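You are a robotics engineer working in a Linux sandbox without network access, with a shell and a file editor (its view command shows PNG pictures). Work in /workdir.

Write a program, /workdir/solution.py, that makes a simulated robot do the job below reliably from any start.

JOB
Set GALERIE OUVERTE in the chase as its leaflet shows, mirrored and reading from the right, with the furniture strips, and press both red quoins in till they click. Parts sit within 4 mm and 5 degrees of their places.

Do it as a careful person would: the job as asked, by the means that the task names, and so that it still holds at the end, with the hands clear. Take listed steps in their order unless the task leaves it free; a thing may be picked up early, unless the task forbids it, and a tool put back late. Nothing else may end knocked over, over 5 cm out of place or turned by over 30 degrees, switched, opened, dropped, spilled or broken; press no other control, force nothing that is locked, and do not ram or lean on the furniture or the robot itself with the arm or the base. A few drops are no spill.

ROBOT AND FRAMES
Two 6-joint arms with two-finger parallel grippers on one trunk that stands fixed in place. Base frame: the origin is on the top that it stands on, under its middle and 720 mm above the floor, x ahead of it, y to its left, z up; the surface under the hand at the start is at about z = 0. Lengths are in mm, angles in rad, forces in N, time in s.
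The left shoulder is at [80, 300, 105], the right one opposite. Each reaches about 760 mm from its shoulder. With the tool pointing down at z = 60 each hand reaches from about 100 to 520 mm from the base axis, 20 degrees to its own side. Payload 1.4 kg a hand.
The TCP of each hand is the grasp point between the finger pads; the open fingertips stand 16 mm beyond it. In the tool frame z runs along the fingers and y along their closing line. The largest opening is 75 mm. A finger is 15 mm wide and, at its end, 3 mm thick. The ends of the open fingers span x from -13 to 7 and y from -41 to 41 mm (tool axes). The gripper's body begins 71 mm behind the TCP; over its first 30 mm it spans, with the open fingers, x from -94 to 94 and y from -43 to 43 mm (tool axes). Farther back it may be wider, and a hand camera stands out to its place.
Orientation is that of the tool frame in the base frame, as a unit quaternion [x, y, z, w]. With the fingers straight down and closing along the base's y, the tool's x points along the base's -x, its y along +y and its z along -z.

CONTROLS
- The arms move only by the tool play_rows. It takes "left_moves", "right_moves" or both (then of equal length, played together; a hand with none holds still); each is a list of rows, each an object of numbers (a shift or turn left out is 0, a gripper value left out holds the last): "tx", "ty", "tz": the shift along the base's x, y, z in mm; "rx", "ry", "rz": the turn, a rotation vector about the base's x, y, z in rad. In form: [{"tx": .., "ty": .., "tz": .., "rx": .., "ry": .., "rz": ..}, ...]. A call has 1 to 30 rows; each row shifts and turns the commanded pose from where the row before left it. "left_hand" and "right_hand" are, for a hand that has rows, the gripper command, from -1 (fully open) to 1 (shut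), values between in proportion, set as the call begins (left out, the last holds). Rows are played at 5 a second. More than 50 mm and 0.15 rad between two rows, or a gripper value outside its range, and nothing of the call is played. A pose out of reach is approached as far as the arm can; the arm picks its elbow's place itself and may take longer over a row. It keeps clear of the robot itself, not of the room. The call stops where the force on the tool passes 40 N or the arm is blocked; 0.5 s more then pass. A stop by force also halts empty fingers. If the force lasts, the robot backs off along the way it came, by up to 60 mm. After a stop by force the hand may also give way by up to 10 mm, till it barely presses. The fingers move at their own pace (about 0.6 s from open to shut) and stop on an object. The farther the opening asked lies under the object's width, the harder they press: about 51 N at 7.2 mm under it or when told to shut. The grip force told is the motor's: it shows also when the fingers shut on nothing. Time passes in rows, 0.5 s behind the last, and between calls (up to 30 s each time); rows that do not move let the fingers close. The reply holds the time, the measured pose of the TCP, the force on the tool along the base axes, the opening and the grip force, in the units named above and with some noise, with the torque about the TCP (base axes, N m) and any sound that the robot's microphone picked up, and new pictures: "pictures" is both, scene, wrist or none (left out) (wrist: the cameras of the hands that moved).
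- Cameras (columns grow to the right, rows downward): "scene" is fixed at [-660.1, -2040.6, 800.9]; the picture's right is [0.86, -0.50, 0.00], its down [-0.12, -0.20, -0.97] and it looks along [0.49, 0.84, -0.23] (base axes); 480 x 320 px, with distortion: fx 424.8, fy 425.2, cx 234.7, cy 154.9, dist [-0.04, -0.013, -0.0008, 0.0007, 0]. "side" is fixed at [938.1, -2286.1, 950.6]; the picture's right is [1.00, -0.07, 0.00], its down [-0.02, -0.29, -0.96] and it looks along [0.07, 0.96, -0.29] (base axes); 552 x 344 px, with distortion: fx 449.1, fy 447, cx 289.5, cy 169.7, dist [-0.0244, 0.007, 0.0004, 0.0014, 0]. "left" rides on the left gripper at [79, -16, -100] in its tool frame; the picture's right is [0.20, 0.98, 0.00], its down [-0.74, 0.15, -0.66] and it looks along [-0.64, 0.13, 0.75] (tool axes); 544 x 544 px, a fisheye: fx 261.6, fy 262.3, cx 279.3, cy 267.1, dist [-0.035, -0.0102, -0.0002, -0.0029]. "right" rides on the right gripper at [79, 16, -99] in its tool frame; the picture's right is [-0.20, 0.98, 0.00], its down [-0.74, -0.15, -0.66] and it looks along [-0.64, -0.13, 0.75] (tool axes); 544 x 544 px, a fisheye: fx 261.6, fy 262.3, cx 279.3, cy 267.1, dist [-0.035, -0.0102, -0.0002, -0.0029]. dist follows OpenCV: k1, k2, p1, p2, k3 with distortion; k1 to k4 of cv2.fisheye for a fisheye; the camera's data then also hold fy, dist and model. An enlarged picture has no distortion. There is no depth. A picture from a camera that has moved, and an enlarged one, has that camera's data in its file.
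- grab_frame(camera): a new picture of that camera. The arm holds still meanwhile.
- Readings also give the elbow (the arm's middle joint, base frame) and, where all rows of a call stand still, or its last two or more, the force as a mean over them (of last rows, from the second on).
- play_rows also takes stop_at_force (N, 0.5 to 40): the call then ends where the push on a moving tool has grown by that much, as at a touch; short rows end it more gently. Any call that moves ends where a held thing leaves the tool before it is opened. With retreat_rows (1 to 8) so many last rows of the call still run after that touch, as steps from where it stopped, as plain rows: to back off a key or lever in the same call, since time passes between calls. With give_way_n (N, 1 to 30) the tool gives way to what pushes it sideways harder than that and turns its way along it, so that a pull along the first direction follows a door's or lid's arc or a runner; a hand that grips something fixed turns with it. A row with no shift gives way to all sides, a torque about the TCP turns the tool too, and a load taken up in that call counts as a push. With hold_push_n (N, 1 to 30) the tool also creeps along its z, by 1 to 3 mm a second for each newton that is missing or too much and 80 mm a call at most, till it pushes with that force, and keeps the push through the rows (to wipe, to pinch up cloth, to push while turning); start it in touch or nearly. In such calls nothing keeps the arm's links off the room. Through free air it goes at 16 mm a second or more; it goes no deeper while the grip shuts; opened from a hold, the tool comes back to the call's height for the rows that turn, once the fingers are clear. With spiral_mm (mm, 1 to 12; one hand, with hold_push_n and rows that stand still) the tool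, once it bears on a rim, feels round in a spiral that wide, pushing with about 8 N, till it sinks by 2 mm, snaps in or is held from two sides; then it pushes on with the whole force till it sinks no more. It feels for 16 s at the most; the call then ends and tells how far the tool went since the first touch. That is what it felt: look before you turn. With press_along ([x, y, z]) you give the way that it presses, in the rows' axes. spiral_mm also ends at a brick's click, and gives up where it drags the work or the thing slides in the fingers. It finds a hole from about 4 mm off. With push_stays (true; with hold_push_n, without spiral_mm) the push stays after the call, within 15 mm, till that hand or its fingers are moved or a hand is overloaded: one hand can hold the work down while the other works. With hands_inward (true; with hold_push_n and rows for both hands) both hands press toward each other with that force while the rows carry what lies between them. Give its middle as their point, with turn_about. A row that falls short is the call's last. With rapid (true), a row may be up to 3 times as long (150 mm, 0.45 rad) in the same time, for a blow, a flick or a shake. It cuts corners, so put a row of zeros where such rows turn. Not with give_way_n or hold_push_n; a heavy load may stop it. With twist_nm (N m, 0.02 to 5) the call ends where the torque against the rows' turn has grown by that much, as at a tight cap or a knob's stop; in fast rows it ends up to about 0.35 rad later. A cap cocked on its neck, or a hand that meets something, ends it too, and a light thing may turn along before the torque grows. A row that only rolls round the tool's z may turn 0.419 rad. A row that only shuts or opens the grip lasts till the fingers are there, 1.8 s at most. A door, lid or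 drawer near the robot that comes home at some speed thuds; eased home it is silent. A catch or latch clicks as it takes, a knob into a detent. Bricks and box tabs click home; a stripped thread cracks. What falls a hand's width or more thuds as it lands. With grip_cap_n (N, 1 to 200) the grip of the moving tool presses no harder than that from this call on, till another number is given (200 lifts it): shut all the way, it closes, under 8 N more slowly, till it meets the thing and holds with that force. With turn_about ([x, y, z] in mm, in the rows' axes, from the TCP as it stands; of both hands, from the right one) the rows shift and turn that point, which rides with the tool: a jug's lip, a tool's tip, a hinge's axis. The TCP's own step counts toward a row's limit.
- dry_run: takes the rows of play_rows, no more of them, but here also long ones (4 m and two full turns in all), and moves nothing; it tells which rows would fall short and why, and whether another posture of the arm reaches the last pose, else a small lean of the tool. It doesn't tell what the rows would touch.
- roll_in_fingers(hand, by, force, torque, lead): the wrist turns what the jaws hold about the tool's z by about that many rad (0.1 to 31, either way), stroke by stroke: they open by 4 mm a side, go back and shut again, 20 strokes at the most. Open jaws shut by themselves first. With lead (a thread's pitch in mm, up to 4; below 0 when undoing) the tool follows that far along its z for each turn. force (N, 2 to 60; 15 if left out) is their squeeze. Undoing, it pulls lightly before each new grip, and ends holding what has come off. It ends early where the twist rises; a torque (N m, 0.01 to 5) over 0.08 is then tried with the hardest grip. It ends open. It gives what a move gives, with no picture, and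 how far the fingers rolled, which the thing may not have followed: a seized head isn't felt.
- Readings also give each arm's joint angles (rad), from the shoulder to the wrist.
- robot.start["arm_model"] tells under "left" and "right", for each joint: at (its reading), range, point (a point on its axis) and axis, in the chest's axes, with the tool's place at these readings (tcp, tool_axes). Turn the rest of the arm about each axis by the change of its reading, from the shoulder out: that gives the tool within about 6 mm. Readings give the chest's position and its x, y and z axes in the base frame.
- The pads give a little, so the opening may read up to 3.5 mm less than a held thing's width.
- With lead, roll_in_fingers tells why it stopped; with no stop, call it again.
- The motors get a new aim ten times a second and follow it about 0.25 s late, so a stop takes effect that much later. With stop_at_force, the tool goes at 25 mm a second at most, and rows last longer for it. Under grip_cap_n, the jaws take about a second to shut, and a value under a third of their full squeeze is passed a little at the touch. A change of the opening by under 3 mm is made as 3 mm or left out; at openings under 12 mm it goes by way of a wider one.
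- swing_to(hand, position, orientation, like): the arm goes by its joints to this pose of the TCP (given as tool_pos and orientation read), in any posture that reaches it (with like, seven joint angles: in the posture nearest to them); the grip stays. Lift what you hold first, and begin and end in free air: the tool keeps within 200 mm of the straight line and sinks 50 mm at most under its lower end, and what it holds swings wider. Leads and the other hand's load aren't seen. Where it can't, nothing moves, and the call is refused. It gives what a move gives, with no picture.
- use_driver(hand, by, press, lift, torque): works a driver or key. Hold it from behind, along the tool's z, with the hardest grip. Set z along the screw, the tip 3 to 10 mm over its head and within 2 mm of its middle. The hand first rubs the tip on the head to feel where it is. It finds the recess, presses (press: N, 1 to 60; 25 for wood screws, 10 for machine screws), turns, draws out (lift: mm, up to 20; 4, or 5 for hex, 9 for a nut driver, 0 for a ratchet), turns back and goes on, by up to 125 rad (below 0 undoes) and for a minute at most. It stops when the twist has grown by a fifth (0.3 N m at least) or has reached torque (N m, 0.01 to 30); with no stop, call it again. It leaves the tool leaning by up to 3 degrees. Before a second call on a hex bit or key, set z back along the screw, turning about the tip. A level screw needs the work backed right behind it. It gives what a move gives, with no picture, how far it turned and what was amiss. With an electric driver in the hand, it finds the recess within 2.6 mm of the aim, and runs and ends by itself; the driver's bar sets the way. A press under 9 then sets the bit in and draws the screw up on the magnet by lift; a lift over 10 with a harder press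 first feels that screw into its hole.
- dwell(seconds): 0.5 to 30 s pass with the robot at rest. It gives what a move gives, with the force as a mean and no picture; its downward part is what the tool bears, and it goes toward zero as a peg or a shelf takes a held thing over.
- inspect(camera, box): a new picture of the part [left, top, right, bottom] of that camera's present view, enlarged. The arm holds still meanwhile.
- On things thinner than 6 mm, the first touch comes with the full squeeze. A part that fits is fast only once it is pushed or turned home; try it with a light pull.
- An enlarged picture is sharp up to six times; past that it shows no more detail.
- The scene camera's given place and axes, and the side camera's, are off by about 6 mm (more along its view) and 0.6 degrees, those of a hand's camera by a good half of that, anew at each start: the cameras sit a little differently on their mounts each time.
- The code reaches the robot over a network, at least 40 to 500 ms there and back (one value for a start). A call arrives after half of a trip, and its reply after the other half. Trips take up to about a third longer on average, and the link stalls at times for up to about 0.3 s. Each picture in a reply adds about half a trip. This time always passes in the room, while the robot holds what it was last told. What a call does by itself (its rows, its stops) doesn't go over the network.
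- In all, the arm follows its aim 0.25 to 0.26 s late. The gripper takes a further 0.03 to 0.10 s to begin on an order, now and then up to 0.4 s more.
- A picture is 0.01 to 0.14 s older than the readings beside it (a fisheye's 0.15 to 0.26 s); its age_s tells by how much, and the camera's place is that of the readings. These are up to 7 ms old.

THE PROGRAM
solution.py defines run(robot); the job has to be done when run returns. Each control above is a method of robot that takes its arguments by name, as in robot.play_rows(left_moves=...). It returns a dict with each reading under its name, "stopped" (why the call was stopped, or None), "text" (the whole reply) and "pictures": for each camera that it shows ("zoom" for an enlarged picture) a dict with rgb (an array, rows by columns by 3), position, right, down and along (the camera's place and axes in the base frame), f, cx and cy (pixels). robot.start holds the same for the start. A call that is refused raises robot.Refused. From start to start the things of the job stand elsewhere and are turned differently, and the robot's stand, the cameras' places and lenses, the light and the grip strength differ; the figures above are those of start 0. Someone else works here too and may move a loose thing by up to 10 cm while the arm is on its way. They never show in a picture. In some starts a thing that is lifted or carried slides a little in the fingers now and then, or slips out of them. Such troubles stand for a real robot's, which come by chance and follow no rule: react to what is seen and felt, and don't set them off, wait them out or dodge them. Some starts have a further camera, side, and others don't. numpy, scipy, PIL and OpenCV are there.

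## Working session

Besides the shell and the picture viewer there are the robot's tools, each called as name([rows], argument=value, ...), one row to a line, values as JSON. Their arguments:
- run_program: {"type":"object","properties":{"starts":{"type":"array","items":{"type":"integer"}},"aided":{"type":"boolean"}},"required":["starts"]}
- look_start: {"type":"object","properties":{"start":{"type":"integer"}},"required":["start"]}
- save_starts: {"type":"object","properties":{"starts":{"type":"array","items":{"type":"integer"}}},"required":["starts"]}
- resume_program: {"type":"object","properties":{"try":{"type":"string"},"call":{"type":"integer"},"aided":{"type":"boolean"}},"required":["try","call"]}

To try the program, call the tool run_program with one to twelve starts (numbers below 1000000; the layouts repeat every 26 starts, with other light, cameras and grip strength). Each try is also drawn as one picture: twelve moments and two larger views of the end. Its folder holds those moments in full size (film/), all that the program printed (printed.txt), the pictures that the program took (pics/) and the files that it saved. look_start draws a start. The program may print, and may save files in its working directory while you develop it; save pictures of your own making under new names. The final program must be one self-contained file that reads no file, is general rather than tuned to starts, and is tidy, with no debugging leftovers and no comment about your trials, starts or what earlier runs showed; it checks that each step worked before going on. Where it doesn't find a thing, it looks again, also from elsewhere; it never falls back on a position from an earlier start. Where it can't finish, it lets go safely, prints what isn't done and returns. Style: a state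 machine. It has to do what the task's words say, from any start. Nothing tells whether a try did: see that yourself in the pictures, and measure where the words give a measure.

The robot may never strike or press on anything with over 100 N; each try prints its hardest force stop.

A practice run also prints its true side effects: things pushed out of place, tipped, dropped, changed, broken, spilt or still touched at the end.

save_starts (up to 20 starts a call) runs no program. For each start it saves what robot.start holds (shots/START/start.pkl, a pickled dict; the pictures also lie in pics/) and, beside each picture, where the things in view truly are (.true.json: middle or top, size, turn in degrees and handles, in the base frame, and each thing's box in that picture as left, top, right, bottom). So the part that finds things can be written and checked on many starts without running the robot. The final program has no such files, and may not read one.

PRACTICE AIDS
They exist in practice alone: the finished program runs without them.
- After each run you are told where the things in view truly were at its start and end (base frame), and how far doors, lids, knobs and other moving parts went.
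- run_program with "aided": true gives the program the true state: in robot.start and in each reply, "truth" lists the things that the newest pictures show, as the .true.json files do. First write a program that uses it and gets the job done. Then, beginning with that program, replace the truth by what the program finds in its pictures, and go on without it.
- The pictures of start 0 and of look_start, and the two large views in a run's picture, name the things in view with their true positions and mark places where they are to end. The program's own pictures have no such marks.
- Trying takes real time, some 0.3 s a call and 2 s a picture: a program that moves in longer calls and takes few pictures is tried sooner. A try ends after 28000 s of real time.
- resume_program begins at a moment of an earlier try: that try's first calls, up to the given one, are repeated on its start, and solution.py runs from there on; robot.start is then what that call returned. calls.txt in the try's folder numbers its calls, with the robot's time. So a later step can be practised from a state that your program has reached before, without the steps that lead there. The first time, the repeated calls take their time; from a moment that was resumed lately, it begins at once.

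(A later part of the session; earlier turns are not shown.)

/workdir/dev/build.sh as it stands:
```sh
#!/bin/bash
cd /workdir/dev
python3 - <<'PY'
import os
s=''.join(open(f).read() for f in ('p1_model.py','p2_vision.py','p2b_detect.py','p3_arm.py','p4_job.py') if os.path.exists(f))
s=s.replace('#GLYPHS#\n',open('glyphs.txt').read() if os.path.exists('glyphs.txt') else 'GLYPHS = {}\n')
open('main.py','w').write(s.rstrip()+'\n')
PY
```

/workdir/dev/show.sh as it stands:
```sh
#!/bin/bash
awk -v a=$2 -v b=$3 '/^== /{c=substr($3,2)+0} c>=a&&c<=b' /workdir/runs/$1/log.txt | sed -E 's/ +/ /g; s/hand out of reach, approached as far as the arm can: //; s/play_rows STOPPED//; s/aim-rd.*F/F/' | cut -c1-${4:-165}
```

resume_program(try="036_start10", call=653)

```text
start 10: the program ran to its end; ended at 1224 s after 91 calls; force stops 0; side effects: none; picture: runs/038_start10/film.png
truly, at the start (base frame, mm): iron chase middle [302.0, -146.0, 20.0], turned -90.0 degrees; letter g block middle [244.0, -377.0, 24.0], turned -93.0 degrees; letter a block middle [319.0, 219.0, 24.0], turned -90.0 degrees; letter l block middle [324.0, -376.0, 24.0], turned -87.0 degrees; letter e block middle [404.0, -375.0, 24.0], turned -91.0 degrees; letter r block middle [239.0, 218.0, 24.0], turned -88.0 degrees; letter i block middle [244.0, -437.0, 24.0], turned -92.0 degrees; letter e block middle [398.0, 285.0, 24.0], turned -89.0 degrees; long furniture strip middle [435.0, 65.0, 20.0], turned -90.0 degrees; letter o block middle [323.0, -316.0, 24.0], turned -92.0 degrees; letter u block middle [399.0, 220.0, 24.0], turned -89.0 degrees; letter v block middle [238.0, 283.0, 24.0], turned -93.0 degrees; letter e block middle [318.0, 284.0, 24.0], turned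 -90.0 degrees; letter r block middle [403.0, -315.0, 24.0], turned -87.0 degrees; letter t block middle [243.0, -317.0, 24.0], turned -91.0 degrees; letter e block middle [324.0, -436.0, 24.0], turned -88.0 degrees
truly, at the end (base frame, mm): iron chase middle [303.0, -146.0, 20.0], turned -89.0 degrees; letter g block middle [351.0, -216.0, 27.0], turned -89.0 degrees; letter a block middle [351.0, -184.0, 27.0], turned -89.0 degrees; letter l block middle [351.0, -155.0, 27.0], turned -89.0 degrees; letter e block middle [350.0, -130.0, 27.0], turned -89.0 degrees; letter r block middle [291.0, -110.0, 27.0], turned -89.0 degrees; letter i block middle [350.0, -80.0, 27.0], turned -89.0 degrees; letter e block middle [290.0, -60.0, 27.0], turned -89.0 degrees; long furniture strip middle [262.0, -138.0, 23.0], turned -89.0 degrees; letter o block middle [292.0, -219.0, 27.0], turned -89.0 degrees; letter u block middle [292.0, -192.0, 27.0], turned -89.0 degrees; letter v block middle [292.0, -163.0, 27.0], turned -89.0 degrees; letter e block middle [291.0, -136.0, 27.0], turned -89.0 degrees; letter r block middle [350.0, -103.0, 27.0], turned -89.0 degrees; letter t block middle [291.0, -83.0, 27.0], turned -89.0 degrees; letter e block middle [350.0, -59.0, 27.0], turned -89.0 degrees
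all done t 1224
```

```bash
cd /workdir/dev; ./show.sh 038_start10 653 700 150 | grep -v "travel" | head -45
```

```text
== CHOOSE c653 t1080 
== CHECK c653 t1080 ('long strip', 16)
 look c655 n 1856 0.84 innov [-0.4 -1. -0.1 -0. -0.1 -0.1] 2.9s low: []
 unsure long strip [206.49 0.71 0.71] [ 0.6 -2.2 0. -0. -0. 0.9]
 off slot [-8.2 10.5 3.2 0. -0. 1.6]
== PUSH c655 t1082 ('long strip', 16)
 creep c657(1) r err [-0.2 0.1 2.4 0.3 0.1 -0.3] F [0.2 0.3 0.7] w 0.0
 creep c659(2) r err [-1. -0.6 -0.8 0.1 -0.2 0. ] F [ 0.4 -0.1 0.7] w 0.0
 creep c660(1) r err [-2.5 -0.1 0.3 -0.1 -0.1 0.1] F [-2.4 -0.1 0.2] w 0.0
 creep c661(1) r err [ 1.7 -0.1 -0.3 0.1 -0.1 0.2] F [ 1.7 1.6 -0.5] w 0.0
== CHECK c662 t1096 ('long strip', 16)
 look c663 n 1511 0.90 innov [ 0.2 0. -0.4 0.1 -0.3 -0. ] 0.6s low: ['long strip 108 0.50']
 unsure long strip [108.61 0.5 0.47] [0. 0. 0. 0. 0. 0.]
CHECK: the long strip doesn't show clearly
 off slot [-0.2 10.6 -0. 0. -0. 0.3]
== RECOVER c663 t1096 ('long strip', 16)
 look c665 n 1513 0.83 innov [-0.8 0.5 -0.1 -0. -0.1 0.4] 1.7s low: ['long strip 196 0.39']
== CHOOSE c665 t1100 
== CHECK c665 t1100 ('long strip', 16)
 look c666 n 1516 0.87 innov [ 0.3 -0.4 -0. -0. 0. -0.1] 1.9s low: []
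 unsure long strip [195.81 0.7 0.48] [ 4. 1.9 0. 0. -0. -2.7]
 off slot [ 3.7 12. 0. 0. -0. -2.6]
== PUSH c666 t1100 ('long strip', 16)
 creep c669(2) r err [ 0.6 -0.7 -0.4 -0. -0. -0.1] F [-0.2 -0.4 0.6] w 0.0
 creep c670(1) r err [-0.3 0.5 -0.6 -0.4 0.4 -0.3] F [ 1.6 2.6 -0.6] w 0.0
 creep c671(1) r err [ 0.4 -0.5 2.1 0.1 -0.2 -0.1] F [-2.2 -1.7 -0.9] w 0.0
== CHECK c672 t1113 ('long strip', 16)
 look c674 n 1807 0.89 innov [-0.4 -0.1 0.1 0. 0. 0.1] 1.9s low: []
 unsure long strip [205.27 0.85 0.73] [-4. 0.6 -0. 0. -0. -0.1]
 off slot [-0.2 -0. -0. 0. -0. -0. ]
== CHOOSE c674 t1115 
 route right quoin [ 474. -314.] toolyaw 0 open 72 lean -0.00 tilt 0.0>0.0 chase 0.0s
== PICK c674 t1115 ('quoin', 17)
 look c676 n 387 0.97 innov [ 0.2 -0.6 -0.8 0. 0.2 0.1] 0.2s low: []
 unsure quoin [121.94 0.99 0.99] [-1.1 -0.1 -0. -0. 0. -0. ]
 creep c677(1) r err [-1.1 0. 1.3 0.1 0.4 0.3] F [3.5 1. 0.8] w 72.0
== SET c678 t1124 ('quoin', 17)
 carry c681(3) r err [-0. -0.9 1.8 0.1 0. -0.3] F [2.6 0.2 2.5] w 49.1
 look c682 n 1496 0.89 innov [-0.2 -0.2 0.3 0.1 0.1 0.2] 2.0s low: []
 held quoin [93. 0.77 0.76] [-0.5 -0. -0.3 0. 0.1 -0. ]
 creep c683(1) r err [-0.4 -0.7 0.2 -0.4 -0.5 -0.2] F [-2.3 0.1 -0.8] w 49.1
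 creep c685(2) r err [ 0.5 0.1 -0.8 0.1 -0.1 -0.1] F [-2. 0.6 0.3] w 49.1
 creep c686(1) r err [-4.3 -1. -0.4 -0.1 0.6 -0.2] F [-2.5 -0.2 -1.9] w 49.1
 creep c687(1) r err [-1.9 -0. 0.5 -0. 0.5 -0.1] F [ 2.7 0.6 -0.4] w 49.1
 look c688 n 1315 0.87 innov [ 0.2 -1.3 -0.5 0.1 0.1 -0.2] 0.6s low: []
```

```bash
cd /workdir; ls; ls dev; cat solution.py; wc dev/main.py
```

```text
dev
pics
runs
shots
solution.py
solution_fallback_v2.py
start0
__pycache__
above.png
build.sh
calib.py
calposes.pkl
calposes2.pkl
crop.py
crops.py
dbg.py
dig.sh
dig2.sh
dig3.sh
dig4.sh
events.pkl
events.py
exp.py
glyph.pkl
glyph_extract.py
glyph_hand.py
glyphs.txt
harness.py
inj.py
k.py
k2.py
kin.py
lab.py
labels.pkl
lf.py
main.py
main_v1.py
main_v10.py
main_v11.py
main_v3.py
main_v4.py
main_v5.py
main_v6.py
main_v7.py
main_v8.py
main_v9.py
mont.py
p1_model.py
p2_vision.py
p2b_detect.py
p3_arm.py
p4_job.py
show.sh
stub.py
sub.py
t_18.py
t_19.py
t_b.py
t_b2.py
t_blob.py
t_board.py
t_c.py
t_col.py
t_det.py
t_e.py
t_edges.py
t_fall.py
t_fall2.py
t_fall3.py
t_fit.py
t_gone.py
t_grip.py
t_id.py
t_id2.py
t_id3.py
t_id3b.py
t_lost.py
t_m.py
t_mm.py
t_over.py
t_over2.py
t_plan.py
t_plan2.py
t_plan3.py
t_reg.py
t_share.py
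t_st.py
t_survey.py
t_why.py
v10
v5
v6
vis0.py
wrap.py
x1.py
x2.py
x3.py
x4.py
import sys
sys.path.insert(0,'/workdir/dev')
import wrap
def run(robot): wrap.run(robot,ck='/workdir/runs/036_start10/ck653_CHOOSE.pkl')
 1898 11807 94789 dev/main.py
```

```bash
cd /workdir/dev; ./build.sh; cp main.py main_v12.py; awk 'length>120{print FILENAME": "FNR": "length}' main.py; sed -n 1,420p main.py
```

```text
"""Sets GALERIE OUVERTE in the chase, adds the furniture and presses the quoins home.

The hand cameras are located against a model of the things on the board, so that every
move is made in the board's frame and not by the motors' readings alone.  The right hand
sets all parts; the left hand passes over those that lie beyond the right one's reach.

    FIND_BOARD -> SURVEY -> CHOOSE -> PICK -> PUT_ASIDE -> CHOOSE       a part is passed on
                            CHOOSE -> PICK -> SET -> CHECK <-> PUSH     a part is set
                            CHOOSE -> INSPECT <-> PRESS, then FINISH    the forme is locked

A step that goes wrong leads through RECOVER back to CHOOSE.
Lengths are in mm and angles in rad.
"""
import copy
import enum
import itertools
from collections import Counter
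from dataclasses import dataclass
from typing import NamedTuple

import cv2
import numpy as np
from scipy.spatial.transform import Rotation

# ---------------------------------------------------------------------------- poses

AHEAD, RIGHTWARD, UP = np.array([(1.0, 0, 0), (0, -1.0, 0), (0, 0, 1.0)])


def pose(position=(0, 0, 0), rotation=None):
    matrix = np.eye(4)
    matrix[:3, 3] = position
    if rotation is not None:
        matrix[:3, :3] = rotation
    return matrix


def turn(vector):
    return pose(rotation=Rotation.from_rotvec(vector).as_matrix())


def flat(x, y, z, yaw=0.0):
    return pose((x, y, z)) @ turn((0, 0, yaw))


def inverse(matrix):
    return pose(-matrix[:3, :3].T @ matrix[:3, 3], matrix[:3, :3].T)


def apply(matrix, points):
    return np.asarray(points, float) @ matrix[:3, :3].T + matrix[:3, 3]


def nudged(matrix, step):
    """The pose shifted by step[:3] and turned about its own origin by step[3:]."""
    return pose(matrix[:3, 3] + step[:3], turn(step[3:])[:3, :3] @ matrix[:3, :3])


def difference(matrix, other):
    """The step that nudges other to matrix."""
    rotation = Rotation.from_matrix(matrix[:3, :3] @ other[:3, :3].T)
    return np.r_[matrix[:3, 3] - other[:3, 3], rotation.as_rotvec()]


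def yaw_of(matrix):
    return np.arctan2(-matrix[0, 1], matrix[1, 1])


def wrap(angle, period=2 * np.pi):
    return (angle + period / 2) % period - period / 2


def length(vector):
    return float(np.linalg.norm(vector))


def raising(direction):
    """The least turn that makes a direction point up."""
    axis = np.cross(direction, UP)
    angle = np.arctan2(length(axis), direction[2])
    return turn(angle * (axis / length(axis) if length(axis) > 1e-9 else AHEAD))


def tilt_of(matrix):
    return np.arccos(np.clip(matrix[2, 2], -1, 1))


def quarters_of(matrix):
    """By how many quarter turns a thing has fallen over."""
    return round(tilt_of(matrix) / (np.pi / 2))


def laid_flat(matrix):
    """The nearest attitude in which a box lies on one of its faces."""
    axis = np.abs(matrix[2, :3]).argmax()
    return raising(matrix[:3, axis] * np.sign(matrix[2, axis])) @ pose(rotation=matrix[:3, :3])


def is_askew(matrix):
    """Tells whether a box leans well off all attitudes in which it would lie on a face."""
    return np.abs(matrix[2, :3]).max() < np.cos(0.3)


# ---------------------------------------------------------------------------- the things
# A thing's origin is the middle of its underside.  As set in the chase, its x points
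# away from the robot and its y to the left.

BOARD_TOP = 12.0
BOARD_SIZE = (318.0, 798.0, 12.0)
LEAFLET_FOOT, LEAFLET_SLOPE = 168.0, 0.58      # they lean back from behind the board
CHASE_SIZE = (168.0, 234.0, 16.0)
HOLLOW = (138.0, 204.0)
FLOOR = 3.0
SEATS = (-55.0, 55.0)
QUOIN_PROUD = 2.2
LETTER_DEPTH, LETTER_HEIGHT, SHOULDER = 42.0, 23.0, 20.0
LETTER_WIDTH = {"G": 31.0, "A": 33.0, "L": 25.6, "E": 24.0, "R": 29.5, "I": 17.5,
                "O": 27.7, "U": 26.4, "V": 30.0, "T": 23.0}
BAR_SIZE = {"long strip": (17.0, 186.0, 16.0), "short strip": (17.0, 119.0, 16.0),
            "quoin": (18.0, 50.0, 18.0)}

# Outlines of the mirrored faces as x y pairs in tenths of a mm, with the ink on the left hand.
GLYPHS = {
    "G": ["51 124 51 29 94 26 111 13 111 -12 94 -23 -92 -22 -107 -7 -107 14 -95 26 -69 29 -69 8 6 8 6 143 "
          "-67 143 -69 124 -171 124 -186 92 -196 54 -201 2 -197 -36 -180 -73 -151 -104 -109 -127 -60 -139 0 "
          "-143 62 -138 117 -124 151 -105 177 -77 196 -36 201 13 196 61 186 98 167 124"],
    "A": ["-113 138 -114 154 -201 154 -201 -2 -113 -2 -112 22 -74 17 -74 -35 -113 -39 -114 -17 -201 -17 "
          "-201 -154 -114 -154 -113 -137 201 -72 201 71",
          "91 -9 -17 -20 -17 7"],
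    "L": ["118 43 117 11 -111 11 -111 38 -67 42 -67 116 -201 116 -201 -116 -115 -116 -113 -97 117 -97 117 "
          "-116 201 -116 201 43"],
    "E": ["47 109 47 35 117 35 117 1 37 1 36 28 -22 28 -22 1 -110 1 -110 35 -32 35 -32 109 -201 109 -201 "
          "-107 -113 -107 -112 -91 115 -91 117 -109 201 -109 201 109"],
    "R": ["201 25 197 62 184 89 156 109 124 119 79 121 38 118 8 105 -11 84 -17 98 -36 111 -67 118 -111 119 "
          "-112 135 -201 135 -201 22 -67 21 -44 16 -32 2 -29 -15 -111 -15 -112 7 -201 7 -201 -135 -112 -135 "
          "-111 -116 116 -116 117 -135 201 -135",
          "117 -16 36 -16 38 7 59 20 96 20 116 7"],
    "I": ["118 76 117 58 -112 58 -115 75 -201 75 -201 -76 -115 -76 -113 -56 117 -58 118 -76 201 -76 201 76"],
    "O": ["197 30 185 60 160 86 121 108 69 121 1 125 -68 121 -120 108 -156 89 -184 62 -197 33 -201 -1 -197 "
          "-32 -185 -60 -159 -88 -124 -106 -68 -121 1 -125 69 -120 119 -105 160 -85 185 -60 197 -32 201 -1",
          "113 -9 98 -21 -91 -21 -108 -9 -108 9 -91 21 98 21 113 9"],
    "U": ["118 121 117 105 -102 102 -141 94 -174 75 -195 42 -201 -2 -195 -42 -176 -73 -151 -90 -120 -100 "
          "-77 -104 117 -105 118 -121 201 -121 201 -2 118 -2 117 -13 -91 -12 -107 -3 -107 14 -91 23 117 23 "
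          "118 11 201 11 201 121"],
    "V": ["116 139 115 125 -201 59 -201 -59 115 -124 116 -139 201 -139 201 1 118 1 116 -16 -54 9 116 33 118 "
          "17 201 17 201 139"],
    "T": ["78 104 78 57 118 57 118 39 -111 39 -114 57 -201 57 -201 -58 -114 -58 -111 -39 118 -39 118 -55 78 "
          "-55 78 -104 201 -104 201 104"],
}

# Usual colours of the materials: lit from above, and on a side.
COLOURS = {
    "table": ((98, 122, 97), (98, 122, 97)),
    "board": ((201, 166, 108), (105, 80, 42)),
    "wood": ((198, 156, 94), (113, 78, 36)),
    "bare wood": ((218, 174, 102), (113, 78, 36)),
    "ink": ((75, 71, 63), (34, 25, 16)),
    "iron": ((112, 112, 107), (29, 30, 29)),
    "outer iron": ((112, 112, 107), (72, 57, 35)),
    "white": ((175, 172, 162), (90, 90, 86)),
    "mark": ((177, 60, 52), (177, 60, 52)),
    "long strip": ((160, 102, 60), (54, 28, 10)),
    "short strip": ((130, 72, 53), (53, 29, 20)),
    "quoin": ((190, 76, 68), (81, 24, 14)),
}
MATERIAL = {name: 2 * index for index, name in enumerate(COLOURS)}
PALETTE = np.array([colour for pair in COLOURS.values() for colour in pair], float)
GLYPH_SCALE = 8


def block(size, centre=(0.0, 0.0), foot=0.0):
    low = np.array([centre[0] - size[0] / 2, centre[1] - size[1] / 2, foot])
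    return low, low + size


def points_along(start, end, spacing, margin):
    span = length(end - start)
    count = max(int((span - 2 * margin) / spacing), 1)
    share = (margin + (np.arange(count) + 0.5) * (span - 2 * margin) / count) / span
    return start + share[:, None] * (end - start), np.tile((end - start) / span, (count, 1))


def box_edges(low, high, spacing, top_only=False):
    ring = np.array([(low[0], low[1]), (high[0], low[1]), (high[0], high[1]), (low[0], high[1])])
    lines = []
    for here, there in zip(ring, np.roll(ring, -1, axis=0)):
        lines.append((np.r_[here, high[2]], np.r_[there, high[2]]))
        if not top_only:
            lines.append((np.r_[here, low[2]], np.r_[there, low[2]]))
            lines.append((np.r_[here, low[2]], np.r_[here, high[2]]))
    return [points_along(a, b, spacing, 1.2) for a, b in lines if length(b - a) > 3]


class Thing:
    """A rigid thing made of boxes, with points on its edges for fitting it to pictures."""

    def __init__(self, kind, place=None):
        self.kind = kind
        self.pose = np.eye(4) if place is None else place
        self.is_letter = kind in LETTER_WIDTH
        self.glyph = None
        if kind == "board":
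            self.size = np.array(BOARD_SIZE)
            self.boxes = [(*block(self.size), "board")]
            edges = box_edges(*block(self.size), 5.0)
        elif kind == "chase":
            edges = self._shape_chase()
        elif self.is_letter:
            self.size = np.array([LETTER_DEPTH, LETTER_WIDTH[kind], LETTER_HEIGHT])
            body = block((*self.size[:2], SHOULDER))
            self.boxes = [(*body, "wood")]
            edges = box_edges(*body, 3.0)
        else:
            self.size = np.array(BAR_SIZE[kind])
            self.boxes = [(*block(self.size), kind)]
            edges = box_edges(*block(self.size), 2.0)
            if kind == "quoin":
                stripe = block((2.4, 44.0, 0.05), foot=self.size[2])
                self.boxes.append((*stripe, "white"))
                edges += box_edges(*stripe, 3.0, top_only=True)
        self.relief_from = sum(len(points) for points, _ in edges)
        if self.is_letter and kind in GLYPHS:
            edges += self._shape_glyph()
        self.points = np.vstack([points for points, _ in edges])
        self.tangents = np.vstack([tangents for _, tangents in edges])

    def _shape_chase(self):
        self.size = np.array(CHASE_SIZE)
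        depth, width, height = CHASE_SIZE
        rim = (depth - HOLLOW[0]) / 2
        self.boxes = [(*block((depth, width, FLOOR)), "iron")]
        for side in (-1, 1):
            self.boxes.append((*block((rim, width, height), (side * (depth - rim) / 2, 0)), "iron"))
            self.boxes.append((*block((depth, rim, height), (0, side * (width - rim) / 2)), "iron"))
            self.boxes.append((*block((0.1, width, height), (side * depth / 2, 0)), "outer iron"))
            self.boxes.append((*block((depth, 0.1, height), (0, side * width / 2)), "outer iron"))
        edges = box_edges(*block(self.size), 2.5)
        edges += box_edges(*block((*HOLLOW, height)), 2.5, top_only=True)
        for seat in SEATS:
            mark = block((4.0, 50.0, 0.05), (-HOLLOW[0] / 2 - 4.0, seat), height)
            self.boxes.append((*mark, "mark"))
            edges += box_edges(*mark, 2.5, top_only=True)
            for side in (-1, 1):
                tick = block((16.0, 2.5, 3.0), (-HOLLOW[0] / 2 + 8.0, seat + side * 27.0), FLOOR)
                self.boxes.append((*tick, "white"))
        return edges

    def _shape_glyph(self):
        outlines = [np.array(ring.split(), float).reshape(-1, 2) / 10 for ring in GLYPHS[self.kind]]
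        self.glyph = np.zeros((48 * GLYPH_SCALE, 48 * GLYPH_SCALE), np.uint8)
        cv2.fillPoly(self.glyph, [np.round((ring[:, ::-1] + 24) * GLYPH_SCALE).astype(np.int32)
                                  for ring in outlines], 1)
        edges = []
        for ring in outlines:
            corners = np.c_[ring, np.full(len(ring), LETTER_HEIGHT)]
            for a, b in zip(corners, np.roll(corners, -1, axis=0)):
                if length(b - a) > 1.5:
                    edges.append(points_along(a, b, 1.6, 0.5))
        return edges

    def inked(self, points):
        cell = np.clip(np.round((points[:, :2] + 24) * GLYPH_SCALE), 0, len(self.glyph) - 1).astype(int)
        return self.glyph[cell[:, 0], cell[:, 1]] > 0

    def edges_from(self, eye):
        """Edge points and their directions in the board's frame, as they show from the eye."""
        points = self.points.copy()
        relief, along = points[self.relief_from:], self.tangents[self.relief_from:]
        to_eye = apply(inverse(self.pose), eye) - relief
        facing = along[:, 1] * to_eye[:, 0] - along[:, 0] * to_eye[:, 1] > 0
        relief[facing, 2] = SHOULDER
        return apply(self.pose, points), self.tangents @ self.pose[:3, :3].T

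    def hit(self, eye, rays):
        """For each ray, the distance to this thing and the index of the colour met there."""
        eye, rays = apply(inverse(self.pose), eye), rays @ self.pose[:3, :3]
        rays = np.where(np.abs(rays) < 1e-9, 1e-9, rays)
        distance, colour = np.full(len(rays), np.inf), np.zeros(len(rays), int)
        for low, high, material in self.boxes:
            if material == "wood" and self.pose[2, 2] < 0.7:
                material = "bare wood"      # no relief shades the upper face of a fallen letter
            first, second = (low - eye) / rays, (high - eye) / rays
            entries = np.minimum(first, second)
            entry = entries.max(axis=1)
            met = (entry <= np.maximum(first, second).min(axis=1)) & (entry > 0) & (entry < distance)
            distance[met] = entry[met]
            colour[met] = MATERIAL[material] + (np.abs(self.pose[2, entries[met].argmax(axis=1)]) < 0.7)
        if self.glyph is not None:
            for level in np.linspace(LETTER_HEIGHT, SHOULDER + 0.05, 4):
                entry = (level - eye[2]) / rays[:, 2]
                met = (entry > 0) & (entry < distance) & self.inked(eye + entry[:, None] * rays)
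                distance[met] = entry[met]
                colour[met] = MATERIAL["ink"] + (level < LETTER_HEIGHT or self.pose[2, 2] < 0.7)
        return distance, colour

    def at(self, place):
        twin = copy.copy(self)
        twin.pose = place
        return twin

    @property
    def centre(self):
        return apply(self.pose, (0, 0, self.size[2] / 2))

    @property
    def foot(self):
        """The point under the thing's middle that is level with its lowest corner."""
        return self.centre - UP * (np.abs(self.pose[2, :3]) @ self.size / 2)

    def centred(self, attitude, centre):
        return self.at(pose(centre - self.at(attitude).centre) @ attitude)

    def stood(self, attitude, foot):
        return self.at(pose(foot - self.at(attitude).foot) @ attitude)

    def holds(self, points):
        """Which of these points lie inside the thing."""
        local = apply(inverse(self.pose), points)
        return np.any([np.all((low < local) & (local < high), axis=1) for low, high, _ in self.boxes], axis=0)

    def fills(self, other):
        """Tells whether the thing takes up much of another's room."""
        inner = other.centre + (other.corners(-4) - other.centre) * np.linspace(0, 1, 6)[:, None, None]
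        return self.holds(inner.reshape(-1, 3)).mean() > 0.2

    def corners(self, margin=0.0):
        signs = np.array(list(itertools.product((-1, 1), repeat=3)))
        return self.centre + (signs * (self.size / 2 + margin)) @ self.pose[:3, :3].T


def cast(things, eye, rays):
    """For each ray: the distance, the index of the thing (-1 for the table) and the colour met."""
    distance = eye[2] / np.maximum(-rays[:, 2], 1e-6)
    owner, colour = np.full(len(rays), -1), np.full(len(rays), MATERIAL["table"])
    for index, thing in enumerate(things):
        offset = thing.centre - eye
        near = np.flatnonzero(offset @ offset - (rays @ offset) ** 2 < thing.size @ thing.size / 4 + 1)
        if len(near):
            reach, met_colour = thing.hit(eye, rays[near])
            met = reach < distance[near]
            distance[near[met]], owner[near[met]], colour[near[met]] = reach[met], index, met_colour[met]
    return distance, owner, colour


# ---------------------------------------------------------------------------- pictures

TIP = 16.0
# Sections of a finger: height in the tool's z, its span in x, and its thickness in front.
FINGER = ((TIP, -5.9, 6.2, 2.6), (-10.0, -26.2, 6.2, 7.2), (-35.0, -43.0, 7.5, 20.0),
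          (-56.0, -52.0, 9.0, 33.0), (-72.0, -52.0, 12.0, 33.0))
PALM = np.array([(x, y, z) for x in (-55, 14) for y in (-70, -20, 20, 70) for z in (-69, -100, -150)])


def finger_corners(section, side, opening):
    height, back, front, thickness = section
    return [(x, side * (opening / 2 + y), height)
            for x, y in ((back, 0), (front, 0), (front, thickness), (back, 2.6))]


def camera_pose(picture):
    axes = np.array([picture["right"], picture["down"], picture["along"]]).T
    return pose(picture["position"], Rotation.from_matrix(axes).as_matrix())


def tone(rgb):
    """Brightness, redness and greenness on a log scale, where a colour cast is only an offset."""
    red, green, blue = np.moveaxis(np.log(np.maximum(rgb, 0) + 10.0), -1, 0)
    return np.stack([(red + green + blue) / 3, red - blue, green - (red + blue) / 2], axis=-1)


PALETTE_TONE = tone(PALETTE)
# How the scatter of an edge's change in brightness, redness and greenness grows with each of them.
EDGE_SCATTER = np.array([(0.45, 0.25, 0.06), (0.12, 0.42, 0.12), (0.1, 0.1, 0.4)])


def square_grid(centre, count, cell):
    steps = np.arange(-count, count + 1) * cell
    return centre + np.stack(np.meshgrid(steps, steps, 0, indexing="ij"), axis=-1)[:, :, 0]


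class View:
    """A hand camera's fisheye picture, with the camera's pose in the board's frame."""

    def __init__(self, picture, camera, mount, opening):
        self.picture, self.pose = picture, camera
        self.rgb = picture["rgb"].astype(np.float32)
        self.focal = np.array([picture["f"], picture["fy"]])
        self.middle = np.array([picture["cx"], picture["cy"]])
        self.lens = picture["dist"]
        self.clear = self._clear_pixels(mount, opening)
        self.rgb *= self._white_balance()

    @property
    def eye(self):
        return self.pose[:3, 3]

    def _bend(self, angle):
        k, square = self.lens, angle * angle
        return 1 + square * (k[0] + square * (k[1] + square * (k[2] + square * k[3])))

    def pixels_of(self, local):
        radius = np.hypot(local[:, 0], local[:, 1]) + 1e-9
        angle = np.minimum(np.arctan2(radius, local[:, 2]), 1.3)
        scale = angle * self._bend(angle) / radius
        return local[:, :2] * scale[:, None] * self.focal + self.middle

    def project(self, points):
        return self.pixels_of(apply(inverse(self.pose), points))

    def rays(self, pixels):
        plane = (pixels - self.middle) / self.focal
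        angle = radius = np.hypot(plane[:, 0], plane[:, 1]) + 1e-9
        for _ in range(6):
            angle = radius / self._bend(np.minimum(angle, 1.3))
        return np.c_[plane * (np.sin(angle) / radius)[:, None], np.cos(angle)] @ self.pose[:3, :3].T

    def _clear_pixels(self, mount, opening):
        """Marks the pixels that show the room, and not the hand or the lens's dark rim."""
        rows, columns = self.rgb.shape[:2]
        clear = np.zeros((rows, columns), np.uint8)
```

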